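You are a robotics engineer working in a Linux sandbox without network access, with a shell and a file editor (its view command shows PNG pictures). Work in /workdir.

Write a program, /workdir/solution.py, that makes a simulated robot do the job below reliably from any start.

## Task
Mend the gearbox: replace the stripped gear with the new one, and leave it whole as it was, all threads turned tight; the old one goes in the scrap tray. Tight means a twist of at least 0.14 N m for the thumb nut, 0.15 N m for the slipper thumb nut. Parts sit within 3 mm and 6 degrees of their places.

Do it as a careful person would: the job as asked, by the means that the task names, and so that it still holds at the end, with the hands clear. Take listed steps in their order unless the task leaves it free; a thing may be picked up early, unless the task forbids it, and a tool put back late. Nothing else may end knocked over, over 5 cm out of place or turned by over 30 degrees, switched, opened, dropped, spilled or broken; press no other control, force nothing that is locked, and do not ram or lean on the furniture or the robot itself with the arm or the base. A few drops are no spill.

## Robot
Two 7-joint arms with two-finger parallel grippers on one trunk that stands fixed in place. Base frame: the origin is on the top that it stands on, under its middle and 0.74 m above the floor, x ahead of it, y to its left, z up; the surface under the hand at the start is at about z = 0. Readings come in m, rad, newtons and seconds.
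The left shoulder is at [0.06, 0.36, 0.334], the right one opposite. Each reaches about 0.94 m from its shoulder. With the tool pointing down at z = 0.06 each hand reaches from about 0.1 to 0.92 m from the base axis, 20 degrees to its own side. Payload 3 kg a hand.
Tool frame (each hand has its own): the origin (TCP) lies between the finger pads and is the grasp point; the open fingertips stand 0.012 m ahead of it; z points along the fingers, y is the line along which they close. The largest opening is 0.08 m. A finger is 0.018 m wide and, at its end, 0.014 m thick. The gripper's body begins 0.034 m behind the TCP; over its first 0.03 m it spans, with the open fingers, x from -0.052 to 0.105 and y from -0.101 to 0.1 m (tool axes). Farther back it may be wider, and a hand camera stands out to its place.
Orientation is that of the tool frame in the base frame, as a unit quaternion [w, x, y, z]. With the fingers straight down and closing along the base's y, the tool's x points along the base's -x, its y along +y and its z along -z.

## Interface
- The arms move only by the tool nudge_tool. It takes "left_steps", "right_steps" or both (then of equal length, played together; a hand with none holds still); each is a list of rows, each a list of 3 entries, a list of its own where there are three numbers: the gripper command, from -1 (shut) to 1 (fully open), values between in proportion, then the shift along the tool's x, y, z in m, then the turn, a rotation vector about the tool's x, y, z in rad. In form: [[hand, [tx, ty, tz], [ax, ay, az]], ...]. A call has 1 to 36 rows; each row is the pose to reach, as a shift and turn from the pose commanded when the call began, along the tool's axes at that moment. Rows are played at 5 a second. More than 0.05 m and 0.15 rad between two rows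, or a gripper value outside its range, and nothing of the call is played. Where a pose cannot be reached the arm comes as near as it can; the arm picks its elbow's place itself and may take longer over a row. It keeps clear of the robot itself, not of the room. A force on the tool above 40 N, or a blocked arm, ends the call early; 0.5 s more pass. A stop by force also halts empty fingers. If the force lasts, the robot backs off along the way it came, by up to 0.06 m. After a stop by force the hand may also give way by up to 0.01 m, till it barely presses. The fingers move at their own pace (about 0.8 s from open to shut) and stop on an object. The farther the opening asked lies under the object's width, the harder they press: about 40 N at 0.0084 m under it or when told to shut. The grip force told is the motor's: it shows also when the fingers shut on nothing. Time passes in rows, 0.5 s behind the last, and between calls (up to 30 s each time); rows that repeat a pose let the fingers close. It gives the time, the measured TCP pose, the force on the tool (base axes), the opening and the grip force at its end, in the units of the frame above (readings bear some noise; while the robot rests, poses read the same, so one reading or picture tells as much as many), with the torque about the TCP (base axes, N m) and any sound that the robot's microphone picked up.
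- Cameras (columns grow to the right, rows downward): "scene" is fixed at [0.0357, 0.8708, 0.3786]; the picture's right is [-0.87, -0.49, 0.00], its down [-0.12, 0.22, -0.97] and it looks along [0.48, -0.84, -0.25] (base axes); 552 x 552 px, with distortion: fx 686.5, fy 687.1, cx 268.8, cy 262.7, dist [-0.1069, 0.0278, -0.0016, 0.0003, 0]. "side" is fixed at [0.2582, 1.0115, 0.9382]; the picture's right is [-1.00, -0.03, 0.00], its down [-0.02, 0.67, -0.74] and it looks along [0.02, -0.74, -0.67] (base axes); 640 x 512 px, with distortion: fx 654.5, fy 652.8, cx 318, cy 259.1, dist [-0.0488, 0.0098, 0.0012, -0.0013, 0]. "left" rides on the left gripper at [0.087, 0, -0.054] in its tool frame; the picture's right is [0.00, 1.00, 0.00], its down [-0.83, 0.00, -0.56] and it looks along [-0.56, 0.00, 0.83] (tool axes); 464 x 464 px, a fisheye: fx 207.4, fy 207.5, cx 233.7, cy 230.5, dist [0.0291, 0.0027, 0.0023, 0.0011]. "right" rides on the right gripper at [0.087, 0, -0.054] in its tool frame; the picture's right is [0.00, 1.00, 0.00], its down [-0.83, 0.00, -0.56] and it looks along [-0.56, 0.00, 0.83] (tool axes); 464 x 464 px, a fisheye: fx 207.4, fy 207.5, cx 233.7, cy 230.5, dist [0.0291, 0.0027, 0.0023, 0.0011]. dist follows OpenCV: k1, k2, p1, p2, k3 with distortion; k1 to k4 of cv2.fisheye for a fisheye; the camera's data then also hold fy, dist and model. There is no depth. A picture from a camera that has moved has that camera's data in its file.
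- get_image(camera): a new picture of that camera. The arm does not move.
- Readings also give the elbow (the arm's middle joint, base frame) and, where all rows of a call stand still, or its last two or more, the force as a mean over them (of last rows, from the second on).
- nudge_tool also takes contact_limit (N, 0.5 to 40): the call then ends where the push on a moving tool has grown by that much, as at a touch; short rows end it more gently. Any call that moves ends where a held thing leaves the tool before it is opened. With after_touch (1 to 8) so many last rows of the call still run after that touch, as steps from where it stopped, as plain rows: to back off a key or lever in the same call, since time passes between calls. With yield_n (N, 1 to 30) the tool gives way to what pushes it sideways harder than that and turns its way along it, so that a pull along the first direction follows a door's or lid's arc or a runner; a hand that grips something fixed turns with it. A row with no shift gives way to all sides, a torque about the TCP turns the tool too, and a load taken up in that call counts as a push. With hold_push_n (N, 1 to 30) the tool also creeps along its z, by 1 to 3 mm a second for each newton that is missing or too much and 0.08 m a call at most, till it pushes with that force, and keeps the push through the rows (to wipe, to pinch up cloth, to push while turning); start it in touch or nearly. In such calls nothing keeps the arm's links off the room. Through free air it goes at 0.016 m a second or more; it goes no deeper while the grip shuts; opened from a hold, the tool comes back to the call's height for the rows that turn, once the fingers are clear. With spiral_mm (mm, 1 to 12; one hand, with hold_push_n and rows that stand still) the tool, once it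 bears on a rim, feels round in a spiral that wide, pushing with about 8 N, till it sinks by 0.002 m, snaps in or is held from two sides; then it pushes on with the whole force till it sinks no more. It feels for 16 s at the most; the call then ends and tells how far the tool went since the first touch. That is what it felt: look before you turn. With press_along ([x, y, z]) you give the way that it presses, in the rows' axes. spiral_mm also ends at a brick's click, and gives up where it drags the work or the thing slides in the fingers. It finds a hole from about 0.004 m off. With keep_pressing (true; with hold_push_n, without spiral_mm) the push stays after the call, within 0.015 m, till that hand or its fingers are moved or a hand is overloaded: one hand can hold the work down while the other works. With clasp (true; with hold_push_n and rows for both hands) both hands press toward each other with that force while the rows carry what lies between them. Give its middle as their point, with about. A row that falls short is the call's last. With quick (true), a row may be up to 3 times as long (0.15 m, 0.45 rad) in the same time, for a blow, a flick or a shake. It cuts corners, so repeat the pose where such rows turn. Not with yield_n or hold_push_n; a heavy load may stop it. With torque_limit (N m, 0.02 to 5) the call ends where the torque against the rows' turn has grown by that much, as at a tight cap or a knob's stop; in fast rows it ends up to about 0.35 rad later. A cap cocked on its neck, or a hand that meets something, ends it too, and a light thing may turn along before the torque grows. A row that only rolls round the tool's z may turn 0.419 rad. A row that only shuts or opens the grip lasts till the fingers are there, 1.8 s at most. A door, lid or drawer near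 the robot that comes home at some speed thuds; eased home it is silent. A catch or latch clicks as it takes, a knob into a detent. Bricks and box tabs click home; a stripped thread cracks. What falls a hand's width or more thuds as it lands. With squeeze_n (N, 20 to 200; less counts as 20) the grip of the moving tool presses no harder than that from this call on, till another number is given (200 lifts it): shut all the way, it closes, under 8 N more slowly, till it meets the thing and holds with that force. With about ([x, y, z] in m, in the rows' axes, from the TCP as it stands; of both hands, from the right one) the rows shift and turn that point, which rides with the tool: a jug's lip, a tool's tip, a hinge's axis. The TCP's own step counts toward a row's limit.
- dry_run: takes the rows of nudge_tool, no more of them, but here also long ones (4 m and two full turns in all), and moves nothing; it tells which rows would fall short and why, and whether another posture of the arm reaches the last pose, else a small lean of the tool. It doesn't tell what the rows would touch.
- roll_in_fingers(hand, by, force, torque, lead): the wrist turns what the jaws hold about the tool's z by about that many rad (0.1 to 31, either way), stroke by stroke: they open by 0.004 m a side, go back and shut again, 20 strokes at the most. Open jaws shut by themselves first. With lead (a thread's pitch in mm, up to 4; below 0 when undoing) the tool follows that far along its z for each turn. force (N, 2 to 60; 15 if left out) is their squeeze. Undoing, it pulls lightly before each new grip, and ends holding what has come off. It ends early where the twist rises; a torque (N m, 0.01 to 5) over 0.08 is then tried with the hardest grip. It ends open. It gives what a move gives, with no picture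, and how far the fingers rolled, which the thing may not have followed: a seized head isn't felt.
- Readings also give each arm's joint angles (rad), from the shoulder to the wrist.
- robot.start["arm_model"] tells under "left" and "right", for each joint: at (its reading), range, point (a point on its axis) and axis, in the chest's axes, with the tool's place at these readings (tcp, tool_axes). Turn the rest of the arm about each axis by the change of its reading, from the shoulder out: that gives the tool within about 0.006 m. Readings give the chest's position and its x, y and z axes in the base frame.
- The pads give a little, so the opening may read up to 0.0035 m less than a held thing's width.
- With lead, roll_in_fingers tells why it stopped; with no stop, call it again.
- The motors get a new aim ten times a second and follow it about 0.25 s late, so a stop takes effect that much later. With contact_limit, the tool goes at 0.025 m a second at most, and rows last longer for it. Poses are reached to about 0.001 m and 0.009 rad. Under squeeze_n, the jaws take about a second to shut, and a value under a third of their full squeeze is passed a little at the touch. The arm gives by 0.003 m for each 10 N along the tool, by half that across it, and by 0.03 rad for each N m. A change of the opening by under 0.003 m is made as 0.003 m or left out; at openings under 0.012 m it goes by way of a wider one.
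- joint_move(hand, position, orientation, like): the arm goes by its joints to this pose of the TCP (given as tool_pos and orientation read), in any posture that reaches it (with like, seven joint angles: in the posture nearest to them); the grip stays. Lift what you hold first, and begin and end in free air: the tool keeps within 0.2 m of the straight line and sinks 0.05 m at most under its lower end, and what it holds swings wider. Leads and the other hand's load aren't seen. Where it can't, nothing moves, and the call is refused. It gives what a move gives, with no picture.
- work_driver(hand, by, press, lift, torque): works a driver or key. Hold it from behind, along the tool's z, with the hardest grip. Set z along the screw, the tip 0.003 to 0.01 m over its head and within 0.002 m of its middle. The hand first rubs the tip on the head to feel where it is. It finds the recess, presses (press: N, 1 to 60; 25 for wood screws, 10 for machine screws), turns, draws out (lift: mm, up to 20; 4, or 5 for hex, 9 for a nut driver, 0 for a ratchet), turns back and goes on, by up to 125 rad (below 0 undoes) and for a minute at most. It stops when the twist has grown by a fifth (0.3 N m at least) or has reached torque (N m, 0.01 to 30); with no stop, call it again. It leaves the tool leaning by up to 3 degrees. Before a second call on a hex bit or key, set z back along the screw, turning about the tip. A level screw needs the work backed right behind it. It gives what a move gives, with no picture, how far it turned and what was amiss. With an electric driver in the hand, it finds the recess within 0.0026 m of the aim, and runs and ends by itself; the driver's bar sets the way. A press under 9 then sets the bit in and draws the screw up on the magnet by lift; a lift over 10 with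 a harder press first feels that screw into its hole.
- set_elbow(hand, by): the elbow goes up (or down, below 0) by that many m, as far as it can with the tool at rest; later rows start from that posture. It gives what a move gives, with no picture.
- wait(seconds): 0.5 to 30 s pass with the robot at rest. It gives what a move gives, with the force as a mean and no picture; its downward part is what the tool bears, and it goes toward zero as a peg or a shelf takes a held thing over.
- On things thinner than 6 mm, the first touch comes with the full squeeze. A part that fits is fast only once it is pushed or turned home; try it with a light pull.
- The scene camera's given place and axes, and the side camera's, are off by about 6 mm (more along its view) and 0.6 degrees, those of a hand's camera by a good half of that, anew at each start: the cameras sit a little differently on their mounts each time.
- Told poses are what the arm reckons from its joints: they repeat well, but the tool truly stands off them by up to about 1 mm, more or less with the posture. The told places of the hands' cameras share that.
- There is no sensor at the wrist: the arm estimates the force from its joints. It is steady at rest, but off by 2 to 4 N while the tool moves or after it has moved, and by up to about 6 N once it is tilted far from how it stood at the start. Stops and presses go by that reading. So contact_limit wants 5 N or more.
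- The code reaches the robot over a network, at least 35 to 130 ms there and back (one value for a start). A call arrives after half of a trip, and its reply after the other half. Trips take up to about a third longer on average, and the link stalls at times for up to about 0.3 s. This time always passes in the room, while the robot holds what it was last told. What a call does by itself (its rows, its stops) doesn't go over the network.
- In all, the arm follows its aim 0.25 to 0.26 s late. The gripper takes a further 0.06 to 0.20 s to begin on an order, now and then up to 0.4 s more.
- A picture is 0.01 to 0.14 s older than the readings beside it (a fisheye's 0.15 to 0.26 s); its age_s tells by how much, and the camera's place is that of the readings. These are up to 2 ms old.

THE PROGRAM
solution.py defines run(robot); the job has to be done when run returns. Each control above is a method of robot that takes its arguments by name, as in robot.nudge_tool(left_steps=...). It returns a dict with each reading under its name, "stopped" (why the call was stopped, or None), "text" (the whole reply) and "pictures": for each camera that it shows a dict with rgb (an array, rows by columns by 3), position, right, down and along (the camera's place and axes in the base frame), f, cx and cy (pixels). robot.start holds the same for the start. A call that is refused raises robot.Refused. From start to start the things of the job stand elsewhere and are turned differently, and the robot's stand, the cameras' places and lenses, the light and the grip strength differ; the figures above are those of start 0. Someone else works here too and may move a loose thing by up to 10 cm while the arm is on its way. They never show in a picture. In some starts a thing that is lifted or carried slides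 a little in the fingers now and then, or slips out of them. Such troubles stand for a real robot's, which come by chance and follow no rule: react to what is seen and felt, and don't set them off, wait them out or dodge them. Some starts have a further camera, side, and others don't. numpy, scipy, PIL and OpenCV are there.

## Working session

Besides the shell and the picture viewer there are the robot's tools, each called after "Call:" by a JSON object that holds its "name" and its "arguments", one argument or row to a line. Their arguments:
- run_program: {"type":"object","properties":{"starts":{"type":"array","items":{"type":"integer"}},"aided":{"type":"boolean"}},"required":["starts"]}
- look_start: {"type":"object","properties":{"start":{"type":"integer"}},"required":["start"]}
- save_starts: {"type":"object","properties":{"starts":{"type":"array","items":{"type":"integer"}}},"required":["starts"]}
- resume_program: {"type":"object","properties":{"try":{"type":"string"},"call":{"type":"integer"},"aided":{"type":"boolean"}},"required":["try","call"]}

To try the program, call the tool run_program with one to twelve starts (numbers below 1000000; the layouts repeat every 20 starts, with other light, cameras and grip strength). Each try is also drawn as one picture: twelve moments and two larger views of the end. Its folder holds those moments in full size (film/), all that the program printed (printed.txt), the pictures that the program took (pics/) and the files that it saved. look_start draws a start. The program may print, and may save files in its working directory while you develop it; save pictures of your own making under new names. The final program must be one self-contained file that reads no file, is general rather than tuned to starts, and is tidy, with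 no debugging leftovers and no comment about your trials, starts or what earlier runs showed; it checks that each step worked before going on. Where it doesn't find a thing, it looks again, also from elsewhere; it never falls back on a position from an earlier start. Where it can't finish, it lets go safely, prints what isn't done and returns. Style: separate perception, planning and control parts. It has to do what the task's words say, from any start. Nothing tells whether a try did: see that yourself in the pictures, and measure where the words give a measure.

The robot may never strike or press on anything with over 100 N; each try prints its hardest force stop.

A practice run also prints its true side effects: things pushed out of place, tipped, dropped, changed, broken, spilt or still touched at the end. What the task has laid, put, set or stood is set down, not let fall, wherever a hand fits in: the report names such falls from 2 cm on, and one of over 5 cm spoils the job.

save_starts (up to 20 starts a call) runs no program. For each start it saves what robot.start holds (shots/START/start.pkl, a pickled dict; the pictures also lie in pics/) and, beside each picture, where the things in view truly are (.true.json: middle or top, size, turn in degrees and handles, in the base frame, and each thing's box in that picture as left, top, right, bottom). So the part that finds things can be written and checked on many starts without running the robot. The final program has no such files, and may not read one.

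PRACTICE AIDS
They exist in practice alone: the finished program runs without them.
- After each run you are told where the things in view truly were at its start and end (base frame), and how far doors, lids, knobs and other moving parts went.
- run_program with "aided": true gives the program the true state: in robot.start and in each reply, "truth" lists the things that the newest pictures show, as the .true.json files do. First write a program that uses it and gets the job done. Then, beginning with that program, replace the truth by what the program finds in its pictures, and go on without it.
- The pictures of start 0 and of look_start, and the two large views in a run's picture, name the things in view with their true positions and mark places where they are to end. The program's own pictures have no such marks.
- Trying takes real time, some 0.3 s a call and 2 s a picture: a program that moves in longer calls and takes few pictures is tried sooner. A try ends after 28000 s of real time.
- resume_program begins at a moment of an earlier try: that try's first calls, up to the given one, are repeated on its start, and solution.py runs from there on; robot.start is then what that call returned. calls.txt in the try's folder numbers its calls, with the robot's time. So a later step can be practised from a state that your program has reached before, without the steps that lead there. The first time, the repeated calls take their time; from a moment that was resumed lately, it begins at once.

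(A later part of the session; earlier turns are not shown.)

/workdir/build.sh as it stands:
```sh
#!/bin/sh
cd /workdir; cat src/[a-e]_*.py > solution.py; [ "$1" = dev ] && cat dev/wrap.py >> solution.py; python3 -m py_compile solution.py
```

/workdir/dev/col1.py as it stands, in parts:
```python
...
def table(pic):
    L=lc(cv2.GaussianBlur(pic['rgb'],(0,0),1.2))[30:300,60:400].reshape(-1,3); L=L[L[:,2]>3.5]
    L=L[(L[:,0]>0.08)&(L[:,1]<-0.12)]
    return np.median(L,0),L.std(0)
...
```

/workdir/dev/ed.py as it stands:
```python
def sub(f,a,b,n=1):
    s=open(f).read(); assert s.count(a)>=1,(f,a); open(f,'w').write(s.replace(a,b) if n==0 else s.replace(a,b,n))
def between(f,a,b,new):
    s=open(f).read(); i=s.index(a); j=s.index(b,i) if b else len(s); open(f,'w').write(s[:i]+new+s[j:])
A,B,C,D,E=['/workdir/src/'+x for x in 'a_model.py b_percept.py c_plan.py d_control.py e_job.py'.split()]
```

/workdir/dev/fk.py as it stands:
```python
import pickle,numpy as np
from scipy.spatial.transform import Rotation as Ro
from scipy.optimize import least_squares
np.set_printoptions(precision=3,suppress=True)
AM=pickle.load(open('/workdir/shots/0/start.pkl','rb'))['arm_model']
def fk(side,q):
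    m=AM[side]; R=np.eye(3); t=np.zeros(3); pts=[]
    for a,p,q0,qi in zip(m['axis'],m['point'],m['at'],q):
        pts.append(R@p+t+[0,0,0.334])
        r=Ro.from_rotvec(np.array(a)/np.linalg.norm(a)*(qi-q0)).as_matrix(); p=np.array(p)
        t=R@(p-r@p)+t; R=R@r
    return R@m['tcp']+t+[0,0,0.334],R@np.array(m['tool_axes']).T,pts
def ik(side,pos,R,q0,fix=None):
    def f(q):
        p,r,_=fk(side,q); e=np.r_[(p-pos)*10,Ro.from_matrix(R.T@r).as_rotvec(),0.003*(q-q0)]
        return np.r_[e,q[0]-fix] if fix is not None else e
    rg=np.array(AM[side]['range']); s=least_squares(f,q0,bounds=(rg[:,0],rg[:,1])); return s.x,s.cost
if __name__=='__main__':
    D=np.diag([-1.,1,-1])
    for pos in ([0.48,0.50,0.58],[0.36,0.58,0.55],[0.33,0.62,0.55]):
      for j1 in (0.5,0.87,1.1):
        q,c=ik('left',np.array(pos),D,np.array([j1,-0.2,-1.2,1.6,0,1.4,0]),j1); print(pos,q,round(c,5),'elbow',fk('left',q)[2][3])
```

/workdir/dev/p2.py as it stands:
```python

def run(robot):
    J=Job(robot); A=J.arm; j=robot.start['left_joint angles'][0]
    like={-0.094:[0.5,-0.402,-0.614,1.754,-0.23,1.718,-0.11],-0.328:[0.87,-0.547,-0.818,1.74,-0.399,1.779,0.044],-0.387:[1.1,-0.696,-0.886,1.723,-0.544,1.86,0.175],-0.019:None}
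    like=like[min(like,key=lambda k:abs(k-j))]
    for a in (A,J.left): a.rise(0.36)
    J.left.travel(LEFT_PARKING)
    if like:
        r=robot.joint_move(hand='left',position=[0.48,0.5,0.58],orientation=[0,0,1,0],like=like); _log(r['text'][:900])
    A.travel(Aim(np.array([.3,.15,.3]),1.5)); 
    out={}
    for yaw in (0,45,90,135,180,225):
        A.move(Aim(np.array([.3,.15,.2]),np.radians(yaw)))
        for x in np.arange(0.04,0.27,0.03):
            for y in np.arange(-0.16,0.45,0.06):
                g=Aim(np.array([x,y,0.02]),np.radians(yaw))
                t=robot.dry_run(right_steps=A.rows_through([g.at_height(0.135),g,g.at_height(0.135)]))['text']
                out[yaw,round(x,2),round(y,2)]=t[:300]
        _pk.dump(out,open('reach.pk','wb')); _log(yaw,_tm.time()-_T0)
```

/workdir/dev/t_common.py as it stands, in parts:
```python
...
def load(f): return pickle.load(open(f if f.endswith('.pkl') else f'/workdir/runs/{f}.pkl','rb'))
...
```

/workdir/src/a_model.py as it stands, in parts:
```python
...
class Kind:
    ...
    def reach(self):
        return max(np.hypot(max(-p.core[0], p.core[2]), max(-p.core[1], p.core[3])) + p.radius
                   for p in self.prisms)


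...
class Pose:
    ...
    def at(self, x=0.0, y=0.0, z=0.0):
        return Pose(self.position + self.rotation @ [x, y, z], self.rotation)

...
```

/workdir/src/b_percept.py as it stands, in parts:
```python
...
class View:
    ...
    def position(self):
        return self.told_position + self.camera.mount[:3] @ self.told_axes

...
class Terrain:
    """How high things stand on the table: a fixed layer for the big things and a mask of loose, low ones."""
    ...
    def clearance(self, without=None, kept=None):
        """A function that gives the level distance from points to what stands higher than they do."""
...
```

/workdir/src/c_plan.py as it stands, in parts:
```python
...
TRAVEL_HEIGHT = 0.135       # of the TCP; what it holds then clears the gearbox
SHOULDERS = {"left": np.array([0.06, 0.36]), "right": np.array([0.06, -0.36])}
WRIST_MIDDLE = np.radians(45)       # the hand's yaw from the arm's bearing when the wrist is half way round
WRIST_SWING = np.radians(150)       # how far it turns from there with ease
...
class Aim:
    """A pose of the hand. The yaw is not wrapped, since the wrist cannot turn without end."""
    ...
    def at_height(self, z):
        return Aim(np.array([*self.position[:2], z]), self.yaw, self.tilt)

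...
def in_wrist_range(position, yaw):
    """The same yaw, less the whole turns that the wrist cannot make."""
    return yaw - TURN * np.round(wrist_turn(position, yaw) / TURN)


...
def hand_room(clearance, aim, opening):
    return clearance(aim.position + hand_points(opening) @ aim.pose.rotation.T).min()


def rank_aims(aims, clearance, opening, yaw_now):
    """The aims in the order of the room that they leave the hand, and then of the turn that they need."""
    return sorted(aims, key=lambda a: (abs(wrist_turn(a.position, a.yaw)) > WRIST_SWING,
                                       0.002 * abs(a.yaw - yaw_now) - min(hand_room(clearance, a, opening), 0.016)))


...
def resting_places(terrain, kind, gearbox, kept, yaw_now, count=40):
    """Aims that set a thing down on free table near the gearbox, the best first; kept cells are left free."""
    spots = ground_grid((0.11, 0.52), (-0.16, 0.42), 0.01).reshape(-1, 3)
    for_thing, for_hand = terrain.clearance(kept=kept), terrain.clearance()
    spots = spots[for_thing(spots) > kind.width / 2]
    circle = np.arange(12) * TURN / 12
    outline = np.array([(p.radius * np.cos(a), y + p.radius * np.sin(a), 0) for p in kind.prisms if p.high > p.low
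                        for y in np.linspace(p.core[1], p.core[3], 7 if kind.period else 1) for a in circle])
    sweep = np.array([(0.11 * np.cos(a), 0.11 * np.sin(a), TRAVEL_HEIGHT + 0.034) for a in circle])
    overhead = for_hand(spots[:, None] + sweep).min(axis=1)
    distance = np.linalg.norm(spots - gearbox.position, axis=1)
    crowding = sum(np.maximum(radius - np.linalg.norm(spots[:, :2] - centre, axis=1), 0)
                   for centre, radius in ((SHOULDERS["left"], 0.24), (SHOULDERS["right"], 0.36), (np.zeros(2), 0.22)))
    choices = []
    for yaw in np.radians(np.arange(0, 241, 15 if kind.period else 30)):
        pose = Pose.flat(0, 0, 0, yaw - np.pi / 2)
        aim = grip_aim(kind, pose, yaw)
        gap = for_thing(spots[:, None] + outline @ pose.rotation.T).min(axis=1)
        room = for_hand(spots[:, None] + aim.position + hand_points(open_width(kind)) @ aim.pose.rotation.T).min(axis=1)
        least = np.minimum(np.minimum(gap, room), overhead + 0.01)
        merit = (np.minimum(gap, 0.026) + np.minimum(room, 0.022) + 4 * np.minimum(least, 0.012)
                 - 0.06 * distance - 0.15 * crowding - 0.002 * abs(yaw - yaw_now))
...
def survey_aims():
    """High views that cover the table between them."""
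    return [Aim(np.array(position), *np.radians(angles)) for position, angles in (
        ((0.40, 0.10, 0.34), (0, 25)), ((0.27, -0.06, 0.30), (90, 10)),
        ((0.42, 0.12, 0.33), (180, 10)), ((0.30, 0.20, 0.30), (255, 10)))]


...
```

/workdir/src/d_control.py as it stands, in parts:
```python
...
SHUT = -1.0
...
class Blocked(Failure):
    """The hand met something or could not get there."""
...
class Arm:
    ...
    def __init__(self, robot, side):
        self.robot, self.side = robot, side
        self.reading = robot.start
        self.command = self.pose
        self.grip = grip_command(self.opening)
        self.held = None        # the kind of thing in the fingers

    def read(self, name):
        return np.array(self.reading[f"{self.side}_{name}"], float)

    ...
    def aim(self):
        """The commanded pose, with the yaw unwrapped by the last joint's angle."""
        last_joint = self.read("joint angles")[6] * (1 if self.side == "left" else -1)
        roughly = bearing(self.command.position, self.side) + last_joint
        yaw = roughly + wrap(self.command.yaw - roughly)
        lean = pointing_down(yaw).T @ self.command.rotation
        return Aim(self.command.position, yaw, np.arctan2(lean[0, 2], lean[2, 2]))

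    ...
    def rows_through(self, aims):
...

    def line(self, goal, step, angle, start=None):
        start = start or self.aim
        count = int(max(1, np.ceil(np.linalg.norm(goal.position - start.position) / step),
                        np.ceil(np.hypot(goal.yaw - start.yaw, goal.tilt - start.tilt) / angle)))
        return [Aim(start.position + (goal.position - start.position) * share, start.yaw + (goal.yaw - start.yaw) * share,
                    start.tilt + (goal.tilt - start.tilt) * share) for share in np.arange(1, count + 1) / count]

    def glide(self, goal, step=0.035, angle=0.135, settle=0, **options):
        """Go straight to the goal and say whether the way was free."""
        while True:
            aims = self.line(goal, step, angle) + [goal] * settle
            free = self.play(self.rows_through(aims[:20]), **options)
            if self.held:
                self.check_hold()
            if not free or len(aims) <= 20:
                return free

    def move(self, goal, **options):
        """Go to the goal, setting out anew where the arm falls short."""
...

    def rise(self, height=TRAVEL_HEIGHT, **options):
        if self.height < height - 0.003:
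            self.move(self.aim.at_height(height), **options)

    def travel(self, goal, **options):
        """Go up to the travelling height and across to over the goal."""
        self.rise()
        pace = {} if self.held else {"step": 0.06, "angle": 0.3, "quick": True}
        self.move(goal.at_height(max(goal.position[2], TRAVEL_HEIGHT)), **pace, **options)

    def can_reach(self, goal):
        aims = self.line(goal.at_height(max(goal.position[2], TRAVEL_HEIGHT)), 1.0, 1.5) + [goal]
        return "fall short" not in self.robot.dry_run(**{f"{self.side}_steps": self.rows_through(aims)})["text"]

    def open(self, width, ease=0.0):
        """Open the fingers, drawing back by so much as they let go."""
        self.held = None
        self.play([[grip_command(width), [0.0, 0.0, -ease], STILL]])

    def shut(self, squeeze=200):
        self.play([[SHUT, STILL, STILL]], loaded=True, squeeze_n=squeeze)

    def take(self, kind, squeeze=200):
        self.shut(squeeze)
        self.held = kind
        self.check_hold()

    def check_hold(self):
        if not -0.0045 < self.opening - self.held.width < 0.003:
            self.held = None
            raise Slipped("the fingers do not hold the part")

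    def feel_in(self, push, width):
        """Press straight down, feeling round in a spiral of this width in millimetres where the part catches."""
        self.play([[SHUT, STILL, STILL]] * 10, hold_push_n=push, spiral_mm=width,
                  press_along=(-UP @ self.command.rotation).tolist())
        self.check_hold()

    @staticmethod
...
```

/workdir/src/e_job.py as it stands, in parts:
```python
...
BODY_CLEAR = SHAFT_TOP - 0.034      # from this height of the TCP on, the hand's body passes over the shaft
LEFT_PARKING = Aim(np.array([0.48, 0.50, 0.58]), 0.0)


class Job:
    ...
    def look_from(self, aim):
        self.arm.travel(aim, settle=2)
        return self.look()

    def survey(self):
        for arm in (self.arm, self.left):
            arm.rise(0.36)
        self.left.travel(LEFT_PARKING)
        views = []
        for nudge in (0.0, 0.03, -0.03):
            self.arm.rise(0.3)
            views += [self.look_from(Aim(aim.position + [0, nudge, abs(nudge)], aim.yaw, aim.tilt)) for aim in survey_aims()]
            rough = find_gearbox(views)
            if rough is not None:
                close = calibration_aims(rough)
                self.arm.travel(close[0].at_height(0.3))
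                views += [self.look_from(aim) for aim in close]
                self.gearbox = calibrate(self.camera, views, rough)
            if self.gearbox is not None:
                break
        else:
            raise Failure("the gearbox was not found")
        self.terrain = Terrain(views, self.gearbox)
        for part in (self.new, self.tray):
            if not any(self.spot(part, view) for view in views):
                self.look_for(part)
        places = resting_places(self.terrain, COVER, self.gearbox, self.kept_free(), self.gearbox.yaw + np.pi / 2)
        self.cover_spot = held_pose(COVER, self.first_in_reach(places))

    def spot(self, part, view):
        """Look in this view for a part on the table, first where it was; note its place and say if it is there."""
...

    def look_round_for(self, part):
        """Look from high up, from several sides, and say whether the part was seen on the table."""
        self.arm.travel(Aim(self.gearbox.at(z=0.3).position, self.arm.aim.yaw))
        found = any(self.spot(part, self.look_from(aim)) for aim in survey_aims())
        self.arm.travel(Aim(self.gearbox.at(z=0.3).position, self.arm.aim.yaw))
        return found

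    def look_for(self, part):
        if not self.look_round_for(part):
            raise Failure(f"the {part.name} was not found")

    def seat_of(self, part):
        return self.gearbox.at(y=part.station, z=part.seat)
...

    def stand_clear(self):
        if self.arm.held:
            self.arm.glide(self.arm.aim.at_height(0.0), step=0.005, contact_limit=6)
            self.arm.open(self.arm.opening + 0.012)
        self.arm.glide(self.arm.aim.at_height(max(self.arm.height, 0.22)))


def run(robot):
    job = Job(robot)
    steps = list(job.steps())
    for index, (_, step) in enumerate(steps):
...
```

Call:
{"name": "run_program", "arguments": {
  "starts": [0,1,2,3],
  "aided": true
}}

```text
start 0: the program ran to its end; ended at 48 s after 538 calls; force stops 0; side effects: none; picture: runs/020_start0/film.png
truly, at the start (base frame, m): differential gear middle [0.31, 0.194, 0.034], turned -90.0 degrees; new gear middle [0.335, 0.323, 0.009], turned 172.0 degrees; gear cover middle [0.31, 0.165, 0.037], turned -90.0 degrees; inner slipper plate middle [0.31, 0.131, 0.053], turned -90.0 degrees; slipper spur gear middle [0.31, 0.131, 0.062], turned -90.0 degrees; pressure plate middle [0.31, 0.131, 0.071], turned -90.0 degrees; slipper spring middle [0.31, 0.131, 0.083], turned -90.0 degrees; thumb nut middle [0.31, 0.24, 0.055], turned -90.0 degrees; thumb nut middle [0.31, 0.09, 0.055], turned -90.0 degrees; slipper thumb nut middle [0.31, 0.131, 0.097], turned -90.0 degrees; scrap tray top [0.359, -0.05, 0.004], turned 129.0 degrees; gearbox leaflet middle [0.594, 0.205, 0.133], turned -85.0 degrees; orange t-shirt middle [0.601, 0.59, 0.039], its own corners (two of the hem, then the upper outer ends) [[0.681, 0.586, 0.006], [0.606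, 0.567, 0.005], [0.584, 0.689, 0.005], [0.662, 0.517, 0.007]], the middle of its top edge [0.511, 0.643, 0.005], 17% lying open; laundry tub middle [0.61, 0.6, 0.045], turned -90.0 degrees; scrap tray middle [0.359, -0.05, 0.011], turned 129.0 degrees; red lead middle [0.425, -0.194, 0.003]
truly, at the end (base frame, m): differential gear middle [0.31, 0.194, 0.034], turned -90.0 degrees; new gear middle [0.335, 0.323, 0.009], turned 172.0 degrees; gear cover middle [0.31, 0.165, 0.037], turned -90.0 degrees; inner slipper plate middle [0.31, 0.131, 0.053], turned -90.0 degrees; slipper spur gear middle [0.31, 0.131, 0.062], turned -90.0 degrees; pressure plate middle [0.31, 0.131, 0.071], turned -90.0 degrees; slipper spring middle [0.31, 0.131, 0.083], turned -90.0 degrees; thumb nut middle [0.31, 0.24, 0.055], turned -90.0 degrees; thumb nut middle [0.31, 0.09, 0.055], turned -90.0 degrees; slipper thumb nut middle [0.31, 0.131, 0.097], turned -90.0 degrees; scrap tray top [0.359, -0.05, 0.004], turned 129.0 degrees; scrap tray middle [0.359, -0.05, 0.011], turned 129.0 degrees; gearbox leaflet middle [0.594, 0.205, 0.133], turned -85.0 degrees; black lead middle [0.335, -0.194, 0.003]; white lead middle [0.245, -0.194, 0.003]; red lead middle [0.425, -0.194, 0.003]

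start 1: the program ran to its end; ended at 83 s after 538 calls; force stops 0; side effects: none; picture: runs/020_start1/film.png
truly, at the start (base frame, m): differential gear middle [0.31, 0.294, 0.034], turned -90.0 degrees; new gear middle [0.17, 0.014, 0.009], turned -155.0 degrees; gear cover middle [0.31, 0.265, 0.037], turned -90.0 degrees; slipper spur gear middle [0.31, 0.231, 0.062], turned -90.0 degrees; pressure plate middle [0.31, 0.231, 0.071], turned -90.0 degrees; slipper spring middle [0.31, 0.231, 0.083], turned -90.0 degrees; thumb nut middle [0.31, 0.34, 0.055], turned -90.0 degrees; thumb nut middle [0.31, 0.19, 0.055], turned -90.0 degrees; slipper thumb nut middle [0.31, 0.231, 0.097], turned -90.0 degrees; scrap tray top [0.159, 0.178, 0.004], turned 112.0 degrees; gearbox leaflet middle [0.53, 0.287, 0.133], turned -86.0 degrees; red lead middle [0.425, -0.094, 0.003]; red plug middle [0.447, -0.17, 0.006], turned -179.0 degrees; black lead middle [0.335, -0.094, 0.003]; red plug middle [0.403, -0.17, 0.006], turned -179.0 degrees
truly, at the end (base frame, m): differential gear middle [0.31, 0.294, 0.034], turned -90.0 degrees; new gear middle [0.17, 0.014, 0.009], turned -155.0 degrees; gear cover middle [0.31, 0.265, 0.037], turned -90.0 degrees; slipper spur gear middle [0.31, 0.231, 0.062], turned -90.0 degrees; pressure plate middle [0.31, 0.231, 0.071], turned -90.0 degrees; slipper spring middle [0.31, 0.231, 0.083], turned -90.0 degrees; thumb nut middle [0.31, 0.34, 0.055], turned -90.0 degrees; thumb nut middle [0.31, 0.19, 0.055], turned -90.0 degrees; slipper thumb nut middle [0.31, 0.231, 0.097], turned -90.0 degrees; scrap tray top [0.159, 0.178, 0.004], turned 112.0 degrees; scrap tray middle [0.159, 0.178, 0.011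], turned 112.0 degrees; gearbox leaflet middle [0.53, 0.287, 0.133], turned -86.0 degrees; black lead middle [0.335, -0.094, 0.003]; white lead middle [0.245, -0.094, 0.003]; red lead middle [0.425, -0.094, 0.003]; black plug middle [0.313, -0.17, 0.006], turned -179.0 degrees

start 2: the program ran to its end; ended at 42 s after 538 calls; force stops 0; side effects: none; picture: runs/020_start2/film.png
truly, at the start (base frame, m): differential gear middle [0.31, 0.194, 0.034], turned -90.0 degrees; new gear middle [0.373, 0.014, 0.009], turned -7.0 degrees; gear cover middle [0.31, 0.165, 0.037], turned -90.0 degrees; slipper spur gear middle [0.31, 0.131, 0.062], turned -90.0 degrees; pressure plate middle [0.31, 0.131, 0.071], turned -90.0 degrees; slipper spring middle [0.31, 0.131, 0.083], turned -90.0 degrees; thumb nut middle [0.31, 0.24, 0.055], turned -90.0 degrees; thumb nut middle [0.31, 0.09, 0.055], turned -90.0 degrees; slipper thumb nut middle [0.31, 0.131, 0.097], turned -90.0 degrees; scrap tray top [0.126, 0.023, 0.004], turned -165.0 degrees; gearbox leaflet middle [0.565, 0.112, 0.133], turned -85.0 degrees; orange t-shirt middle [0.601, 0.59, 0.039], its own corners (two of the hem, then the upper outer ends) [[0.681, 0.586, 0.006], [0.606, 0.567, 0.005], [0.584, 0.689, 0.005], [0.662, 0.517, 0.007]], the middle of its top edge [0.511, 0.643, 0.005], 17% lying open; laundry tub middle [0.61, 0.6, 0.045], turned -90.0 degrees; red lead middle [0.425, -0.194, 0.003]
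truly, at the end (base frame, m): differential gear middle [0.31, 0.194, 0.034], turned -90.0 degrees; new gear middle [0.373, 0.014, 0.009], turned -7.0 degrees; gear cover middle [0.31, 0.165, 0.037], turned -90.0 degrees; slipper spur gear middle [0.31, 0.131, 0.062], turned -90.0 degrees; pressure plate middle [0.31, 0.131, 0.071], turned -90.0 degrees; slipper spring middle [0.31, 0.131, 0.083], turned -90.0 degrees; thumb nut middle [0.31, 0.24, 0.055], turned -90.0 degrees; thumb nut middle [0.31, 0.09, 0.055], turned -90.0 degrees; slipper thumb nut middle [0.31, 0.131, 0.097], turned -90.0 degrees; scrap tray top [0.126, 0.023, 0.004], turned -165.0 degrees; gearbox leaflet middle [0.565, 0.112, 0.133], turned -85.0 degrees; scrap tray middle [0.126, 0.023, 0.011], turned -165.0 degrees; black lead middle [0.335, -0.194, 0.003]; white lead middle [0.245, -0.194, 0.003]; red lead middle [0.425, -0.194, 0.003]

start 3: the program ran to its end; ended at 42 s after 537 calls; force stops 0; side effects: none; picture: runs/020_start3/film.png
truly, at the start (base frame, m): differential gear middle [0.31, 0.194, 0.034], turned -90.0 degrees; new gear middle [0.248, 0.193, 0.009], turned -81.0 degrees; gear cover middle [0.31, 0.165, 0.037], turned -90.0 degrees; inner slipper plate middle [0.31, 0.131, 0.053], turned -90.0 degrees; slipper spur gear middle [0.31, 0.131, 0.062], turned -90.0 degrees; pressure plate middle [0.31, 0.131, 0.071], turned -90.0 degrees; slipper spring middle [0.31, 0.131, 0.083], turned -90.0 degrees; thumb nut middle [0.31, 0.24, 0.055], turned -90.0 degrees; thumb nut middle [0.31, 0.09, 0.055], turned -90.0 degrees; slipper thumb nut middle [0.31, 0.131, 0.097], turned -90.0 degrees; scrap tray top [0.373, -0.002, 0.004], turned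 39.0 degrees; gearbox leaflet middle [0.586, 0.159, 0.133], turned -90.0 degrees; scrap tray middle [0.373, -0.002, 0.011], turned 39.0 degrees; orange t-shirt middle [0.601, 0.59, 0.039], its own corners (two of the hem, then the upper outer ends) [[0.681, 0.586, 0.006], [0.606, 0.567, 0.005], [0.584, 0.689, 0.005], [0.662, 0.517, 0.007]], the middle of its top edge [0.511, 0.643, 0.005], 17% lying open; laundry tub middle [0.61, 0.6, 0.045], turned -90.0 degrees; red lead middle [0.425, -0.194, 0.003]
truly, at the end (base frame, m): differential gear middle [0.31, 0.194, 0.034], turned -90.0 degrees; new gear middle [0.248, 0.193, 0.009], turned -81.0 degrees; gear cover middle [0.31, 0.165, 0.037], turned -90.0 degrees; inner slipper plate middle [0.31, 0.131, 0.053], turned -90.0 degrees; slipper spur gear middle [0.31, 0.131, 0.062], turned -90.0 degrees; pressure plate middle [0.31, 0.131, 0.071], turned -90.0 degrees; slipper spring middle [0.31, 0.131, 0.083], turned -90.0 degrees; thumb nut middle [0.31, 0.24, 0.055], turned -90.0 degrees; thumb nut middle [0.31, 0.09, 0.055], turned -90.0 degrees; slipper thumb nut middle [0.31, 0.131, 0.097], turned -90.0 degrees; scrap tray top [0.373, -0.002, 0.004], turned 39.0 degrees; scrap tray middle [0.373, -0.002, 0.011], turned 39.0 degrees; gearbox leaflet middle [0.586, 0.159, 0.133], turned -90.0 degrees; black lead middle [0.335, -0.194, 0.003]; white lead middle [0.245, -0.194, 0.003]; red lead middle [0.425, -0.194, 0.003]
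```

```bash
cd /workdir; cat > dev/t13.py <<'E'
import pickle,numpy as np,sys
for d in (3,0,1,2):
    print('== start',d, [l for l in open(f'runs/020_start{d}/log.txt') if 'left_joint' in l][:1])
    o=pickle.load(open(f'runs/020_start{d}/reach.pk','rb'))
    xs=sorted({k[1] for k in o}); ys=sorted({k[2] for k in o})[::-1]
    print('x\\y  ',' '.join('%6.2f'%y for y in ys))
    for x in xs[::-1]:
        print('%.2f '%x,' '.join(''.join('.' if 'every row' in o[w,x,y] else ('A' if 'other arm' in o[w,x,y] else 'B' if 'body' in o[w,x,y] else 'j') for w in (0,45,90,135,180,225)) for y in ys))
E
python3 dev/t13.py
```

```text
== start 3 []
x\y     0.44   0.38   0.32   0.26   0.20   0.14   0.08   0.02  -0.04  -0.10  -0.16
0.25  AAAAAA B.B... B.B... ...... ...... ...... ...... ...... ...... ...... .....j
0.22  AAAAAA AAAAAA ABA..B BBB..B ...... ...... ...... ...... ...... ...... jjjjjj
0.19  AAAAAA AAAAAA AAAAAA BAB.BA .B.... ...... ...... ...... ...... jjjjjj jjjjjj
0.16  AAAAAA AAAAAA AAAAAA AAAAAA BB..BB ...... ...... ...... ...... .....j jjjjjj
0.13  AAAAAA AAAAAA AAAAAA AAAAAA AAAAAA ...... ...... B.B... ...... BBBBBB jjjjjj
0.10  AAAAAA AAAAAA AAAAAA AAAAAA AAAAAA ...... .B.B.. B.BB.. BBB..B BBBBBB jjjjjj
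0.07  AAAAAA AAAAAA AAAAAA AAAAAA AAAAAA ...... BB.B.. BBBBBB BBBBBB .B...B jjjjjj
0.04  AAAAAA AAAAAA AAAAAA AAAAAA AAAAAA B..... BBBBB. BBBBBB BBBBBB BB..BB jjjjjj
== start 0 ['left_joint angles: [0.466, -0.394, -0.592, 1.754, -0.218, 1.716, -0.119]\n']
x\y     0.44   0.38   0.32   0.26   0.20   0.14   0.08   0.02  -0.04  -0.10  -0.16
0.25  AAAAAA B.B... B.B... ...... ...... ...... ...... ...... ...... ...... .....j
0.22  AAAAAA ABAB.A ABA..B BBB..B ...... ...... ...... ...... ...... ...... jjjjjj
0.19  AAAAAA AAABAA AAABBA BAB.BA .B.... ...... ...... ...... ...... jjjjjj jjjjjj
0.16  AAABAA AAABAA AAAAAA BABBBA BB..BB ...... ...... ...... ...... .j...j jjjjjj
0.13  AAABAA AAAAAA AABAAA BABABA BB..BB ...... ...... B.B... ...... BBBBBB jjjjjj
0.10  AAABAA AABAAA AABABA BAAAAA AB..AB ...... .B.B.. B.BB.. BBB..B BBBBBB jjjjjj
0.07  AAABAA AAAAAA BABABA BAAABA AAAAAA ...... BB.B.. BBBBBB BBBBBB .B...B jjjjjj
0.04  AAAAAA AAAAAA BABAAA AAAAAA AAAAAA B..... BBBBB. BBBBBB BBBBBB BB..BB jjjjjj
== start 1 ['left_joint angles: [0.806, -0.513, -0.791, 1.744, -0.363, 1.763, 0.014]\n']
x\y     0.44   0.38   0.32   0.26   0.20   0.14   0.08   0.02  -0.04  -0.10  -0.16
0.25  AAAAAA A.B..A B.B... ...... ...... ...... ...... ...... ...... ...... .....j
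0.22  AAAAAA AAAAAA AAA..A BBB..B ...... ...... ...... ...... ...... ...... jjjjjj
0.19  AAAAAA AAAAAA AAABAA BAB.BA .B.... ...... ...... ...... ...... jjjjjj jjjjjj
0.16  AAAAAA AAAAAA AAAAAA BABBBA BB..BB ...... ...... ...... ...... .....j jjjjjj
0.13  AAAAAA AAAAAA AABAAA AABBAA BB..BB ...... ...... B.B... ...... BBBBBj jjjjjj
0.10  AAAAAA AABAAA AABAAA AABAAA AB..AB ...... .B.B.. B.BB.. BBB..B BBBBBB jjjjjj
0.07  AAAAAA AAAAAA BABAAA BAAABA AB.BAB ...... BB.B.. BBBBBB BBBBBB jB...B jjjjjj
0.04  AAAAAA AAAAAA AABAAA AAABAA AB.BAB B..... BBBBB. BBBBBB BBBBBB BB..BB jjjjjj
== start 2 ['left_joint angles: [1.03, -0.649, -0.869, 1.733, -0.503, 1.826, 0.138]\n']
x\y     0.44   0.38   0.32   0.26   0.20   0.14   0.08   0.02  -0.04  -0.10  -0.16
0.25  AAAAAA A.A..A B.B... ...... ...... ...... ...... ...... ...... ...... .....j
0.22  AAAAAA AAAAAA AAA..A BBB..B ...... ...... ...... ...... ...... ...... jjjjjj
0.19  AAAAAA AAAAAA AAAAAA BAB.BA .B.... ...... ...... ...... ...... jjjjjj jjjjjj
0.16  AAAAAA AAAAAA AAAAAA BABBAA BB..BB ...... ...... ...... ...... .....j jjjjjj
0.13  AAAAAA AAAAAA AABAAA AABBAA BB..BB ...... ...... B.B... ...... BBBBBB jjjjjj
0.10  AAAAAA AABAAA AABAAA AABAAA AB..AB ...... .B.B.. B.BB.. BBB..B BBBBBB jjjjjj
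0.07  AAAAAA AAAAAA AABAAA AAAAAA AB.BAB ...... BB.B.. BBBBBB BBBBBB .B...B jjjjjj
0.04  AAAAAA AAAAAA AABAAA AAABAA AB.BAB B..... BBBBB. BBBBBB BBBBBB BB..BB jjjjjj
```

```bash
cd /workdir
cat > /tmp/e1.py <<'E'
exec(open('/workdir/dev/ed.py').read())
sub(C,'''WRIST_MIDDLE =''','''CRAMPED = ((SHOULDERS["left"], 0.215), (SHOULDERS["right"], 0.34), (np.zeros(2), 0.16))     # round the robot's own parts
HUB = np.array([0.27, 0.12])        # over this point the hand has room to turn
WRIST_MIDDLE =''')
sub(C,'''def rank_aims(''','''def between(start, goal, count):
    """So many aims on the straight way from the start to the goal, which is the last of them."""
    return [Aim(start.position + (goal.position - start.position) * share, start.yaw + (goal.yaw - start.yaw) * share,
                start.tilt + (goal.tilt - start.tilt) * share) for share in np.arange(1, count + 1) / count]


def routes(start, goal, clearance=None):
    """Ways from one aim in the air to another, as lists of corners: straight, or turning over the hub.

    Those that keep the hand off tall things come first.
    """
    hub = np.array([*HUB, max(start.position[2], goal.position[2])])
    ways = [[goal], [Aim(hub, start.yaw, start.tilt), Aim(hub, goal.yaw, goal.tilt), goal]]

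    def room(way):
        return min(hand_room(clearance, aim, 0.08) for a, b in zip([start, *way], way) for aim in between(a, b, 12))

    return sorted(ways, key=lambda way: -min(room(way), 0.0)) if clearance else ways


def rank_aims(''')
sub(C,'''    spots = spots[for_thing(spots) > kind.width / 2]
''','''    elbow_room = np.array([np.linalg.norm(spots[:, :2] - centre, axis=1) - radius for centre, radius in CRAMPED]).min(axis=0)
    free = (for_thing(spots) > kind.width / 2) & (elbow_room > 0)
    spots, crowding = spots[free], np.maximum(0.04 - elbow_room[free], 0)
''')
between(C,'''    crowding = sum(''','''    choices = []''','')
between(D,'''    def line(self''','''    def glide(''','''    def line(self, goal, step, angle, start=None):
        start = start or self.aim
        return between(start, goal, int(max(1, np.ceil(np.linalg.norm(goal.position - start.position) / step),
                                            np.ceil(np.hypot(goal.yaw - start.yaw, goal.tilt - start.tilt) / angle))))

''')
between(D,'''    def rise(self''','''    def open(self''','''    def rise(self, height=TRAVEL_HEIGHT, **options):
        """Go straight up. Close by the robot's own parts, most of the way will do."""
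        try:
            if self.height < height - 0.003:
                self.move(self.aim.at_height(height), **options)
        except Blocked:
            if self.reading["stopped"] or self.height < height - 0.04:
                raise

    def route(self, goal, then=()):
        """The corners of a way to over the goal, and on through further aims, that the arm can follow, or None."""
        start, over = (aim.at_height(max(aim.position[2], TRAVEL_HEIGHT)) for aim in (self.aim, goal))
        for way in routes(start, over, self.terrain and self.terrain.clearance()):
            aims = [aim for a, b in zip([self.aim, *way, *then], [*way, *then]) for aim in self.line(b, 1.0, 1.0, a)]
            if "fall short" not in self.robot.dry_run(**{f"{self.side}_steps": self.rows_through(aims)})["text"]:
                return way
        return None

    def can_reach(self, goal):
        return self.route(goal, then=(goal, goal.at_height(TRAVEL_HEIGHT))) is not None

    def travel(self, goal, **options):
        """Go up to the travelling height and across to over the goal."""
        self.rise()
        way = self.route(goal)
        if way is None:
            raise Blocked(f"there is no way for the {self.side} hand to {np.round(goal.position, 3)}")
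        pace = {} if self.held else {"step": 0.06, "angle": 0.3, "quick": True}
        for corner in way:
            self.move(corner, **pace, **options)

    def take_posture(self, joints):
        """Come as near to these joint angles as the arm can with the hand where it is."""
        self.reading = self.robot.joint_move(hand=self.side, position=self.read("tool_pos").tolist(),
                                             orientation=self.read("orientation").tolist(), like=joints)
        self.command = self.pose

''')
sub(D,'''        self.held = None        # the kind of thing in the fingers
''','''        self.held = None        # the kind of thing in the fingers
        self.terrain = None     # the map of the table, once there is one
''')
sub(E,'''LEFT_PARKING = Aim(np.array([0.48, 0.50, 0.58]), 0.0)
''','''LEFT_PARKING = Aim(np.array([0.48, 0.50, 0.58]), 0.0)
LEFT_POSTURE = [0.87, -0.55, -0.82, 1.74, -0.40, 1.78, 0.04]        # turns its shoulder away from the right hand
''')
sub(E,'''        self.left.travel(LEFT_PARKING)
''','''        self.left.travel(LEFT_PARKING)
        self.left.take_posture(LEFT_POSTURE)
''')
sub(E,"self.terrain = Terrain(views, self.gearbox)","self.terrain = self.arm.terrain = Terrain(views, self.gearbox)")
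between(E,'''    def stand_clear''','''def run(''','''    def stand_clear(self):
        """Put down what the hand holds, let go, and draw the hand up."""
        if self.arm.held:
            self.arm.glide(self.arm.aim.at_height(0.0), step=0.005, contact_limit=6)
        if self.arm.grip == SHUT:
            self.arm.open(self.arm.opening + 0.012, ease=0.001)
        self.arm.glide(self.arm.aim.at_height(max(self.arm.height, 0.22)))


''')
between(E,'''    def look_round_for''','''    def look_for''','''    def look_round_for(self, part):
        """Look closely round the hand, then from high up, and say whether the part was seen on the table."""
        here = self.arm.aim.position
        near = [Aim(np.array([max(here[0], 0.25), here[1], 0.15]), in_wrist_range(here, np.radians(yaw))) for yaw in (90, 200)]
        if any(self.spot(part, self.look_from(aim)) for aim in near if self.arm.route(aim)):
            return True
        self.arm.travel(Aim(self.gearbox.at(z=0.3).position, self.arm.aim.yaw))
        found = any(self.spot(part, self.look_from(aim)) for aim in survey_aims())
        self.arm.travel(Aim(self.gearbox.at(z=0.3).position, self.arm.aim.yaw))
        return found

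''')
E
python3 /tmp/e1.py && ./build.sh dev && cat dev/t5.py
```

```text
exec(open('/workdir/dev/t_common.py').read())
ims=[]
for st in [1,3,4,5,7,8,11,12]:
    P={n:load(f'013_start{st}/{n}') for n in 's0 s1 s2 s3 c0 c1 c2 c3'.split()}
    cam=Camera(P['s0']); V=[mkview(p,cam) for p in P.values()]
    G=calibrate(cam,V,find_gearbox(V[:4])); t0=time.time()
    class R: start={f'{s}_{k}':v for s in('left','right') for k,v in dict(orientation=[0,0,1,0],tool_pos=[.4,0,.3],opening=.08).items()}
    J=Job(R); J.gearbox=G; J.camera=cam; J.terrain=T=Terrain(V,G); t1=time.time()
    for p in (J.new,J.tray): assert any(J.spot(p,v) for v in V)
    marks=[]; J.cover_spot=held_pose(COVER,resting_places(T,COVER,G,J.kept_free(),np.pi/2)[0]); o=[]; base=T.loose.copy()
    for p in J.stack:
        if p.kind is COVER: J.cover_spot=None
        a=resting_places(T,p.kind,G,J.kept_free(),np.pi/2 if not p.pitch else p.swing[1])[0]; o.append('%d/%.0f'%(np.degrees(a.yaw),1e3*hand_room(T.clearance(),a,open_width(p.kind))))
        J.moved(p,held_pose(p.kind,a)); marks.append((T.plan(p.place,p.kind.prisms),(255,0,255)))
    g=grasps(T,NEW_GEAR,J.new.place,1.5); cl=T.clearance(without=T.plan(J.new.place,NEW_GEAR.prisms,.007))
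    print(st,'%.1f %.1f'%(t1-t0,time.time()-t1),*o,'gear',['%d/%.0f'%(np.degrees(a.yaw),1e3*hand_room(cl,a,.04)) for a in g[:3]])
    ims.append(terrain_image(T,marks))
grid(ims,4,s=2)
```

```bash
cd /workdir && python3 dev/t5.py && python3 - <<'E'
import json,glob
for i in range(20):
    T={}
    for f in glob.glob(f'/workdir/shots/{i}/*.true.json')+glob.glob(f'/workdir/shots/{i}/pics/*.true.json'):
        d=json.load(open(f)); d=d if isinstance(d,list) else d.get('things',d)
        for t in d: 
            if 'centre' in t: T[t['name']]=t
    print(i,*[f"{n.split()[-1]}({T[n]['centre'][0]:.2f},{T[n]['centre'][1]:.2f})" for n in('gear cover','new gear','scrap tray','gearbox leaflet') if n in T])
E
```

```text
1 1.0 4.0 210/21 90/23 90/26 90/22 90/22 180/34 59/14 225/18 gear ['90/22', '75/20', '105/22']
3 1.0 4.1 239/22 90/27 119/26 90/22 59/26 239/24 29/18 90/25 gear ['180/2', '165/-14', '195/-14']
4 1.0 3.7 210/18 90/26 0/24 119/21 90/14 180/22 59/21 45/22 gear ['59/2', '45/2', '150/2']
5 1.0 4.0 239/22 90/23 90/30 0/21 90/22 239/22 0/26 119/22 gear ['90/18', '75/21', '105/18']
7 1.0 4.2 239/26 90/22 119/28 90/22 90/54 210/14 150/25 59/18 gear ['0/6', '180/6', '150/2']
8 1.0 4.0 239/21 90/22 0/22 0/23 119/18 119/14 90/14 180/24 gear ['0/9', '-14/7', '195/6']
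11 1.0 4.3 239/27 90/27 119/22 119/37 59/26 239/26 0/26 90/22 gear ['135/-6', '150/-10', '210/-10']
12 1.0 4.5 239/24 90/27 90/26 90/26 90/26 239/31 210/27 59/24 gear ['180/14', '45/6', '14/6']
0 cover(0.31,0.17) gear(0.34,0.32) tray(0.36,-0.05) leaflet(0.59,0.20)
1 cover(0.31,0.27) gear(0.17,0.01) leaflet(0.53,0.29)
2 cover(0.31,0.17) gear(0.37,0.01) leaflet(0.56,0.11)
3 cover(0.31,0.17) gear(0.25,0.19) tray(0.37,-0.00) leaflet(0.59,0.16)
4 cover(0.31,0.17) gear(0.33,-0.12) leaflet(0.49,0.11)
5 cover(0.31,0.17) gear(0.15,-0.08) leaflet(0.55,0.11)
6 cover(0.31,0.17) gear(0.19,-0.02) tray(0.31,-0.04) leaflet(0.58,0.10)
7 cover(0.31,0.21) gear(0.29,-0.12) leaflet(0.61,0.27)
8 cover(0.26,0.21) gear(0.09,0.17) leaflet(0.50,0.17)
9 cover(0.26,0.17) gear(0.20,0.00) leaflet(0.52,0.19)
10 cover(0.31,0.21) gear(0.20,0.08) tray(0.37,-0.02) leaflet(0.61,0.21)
11 cover(0.31,0.17) gear(0.42,0.21) tray(0.40,-0.06) leaflet(0.59,0.13)
12 cover(0.31,0.17) gear(0.23,0.07) tray(0.43,0.20) leaflet(0.60,0.12)
13 cover(0.31,0.17) gear(0.24,-0.11) tray(0.45,-0.05) leaflet(0.61,0.15)
14 cover(0.31,0.17) gear(0.19,-0.07) tray(0.42,-0.06) leaflet(0.60,0.11)
15 cover(0.31,0.21) gear(0.17,-0.01) tray(0.29,-0.01) leaflet(0.53,0.20)
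16 cover(0.31,0.17) gear(0.29,-0.14) tray(0.30,-0.03) leaflet(0.54,0.10)
17 cover(0.31,0.21) gear(0.34,0.02) leaflet(0.52,0.18)
18 cover(0.31,0.17) gear(0.26,-0.00) tray(0.44,0.02) leaflet(0.61,0.21)
19 cover(0.31,0.17) gear(0.33,-0.01) leaflet(0.57,0.09)
```

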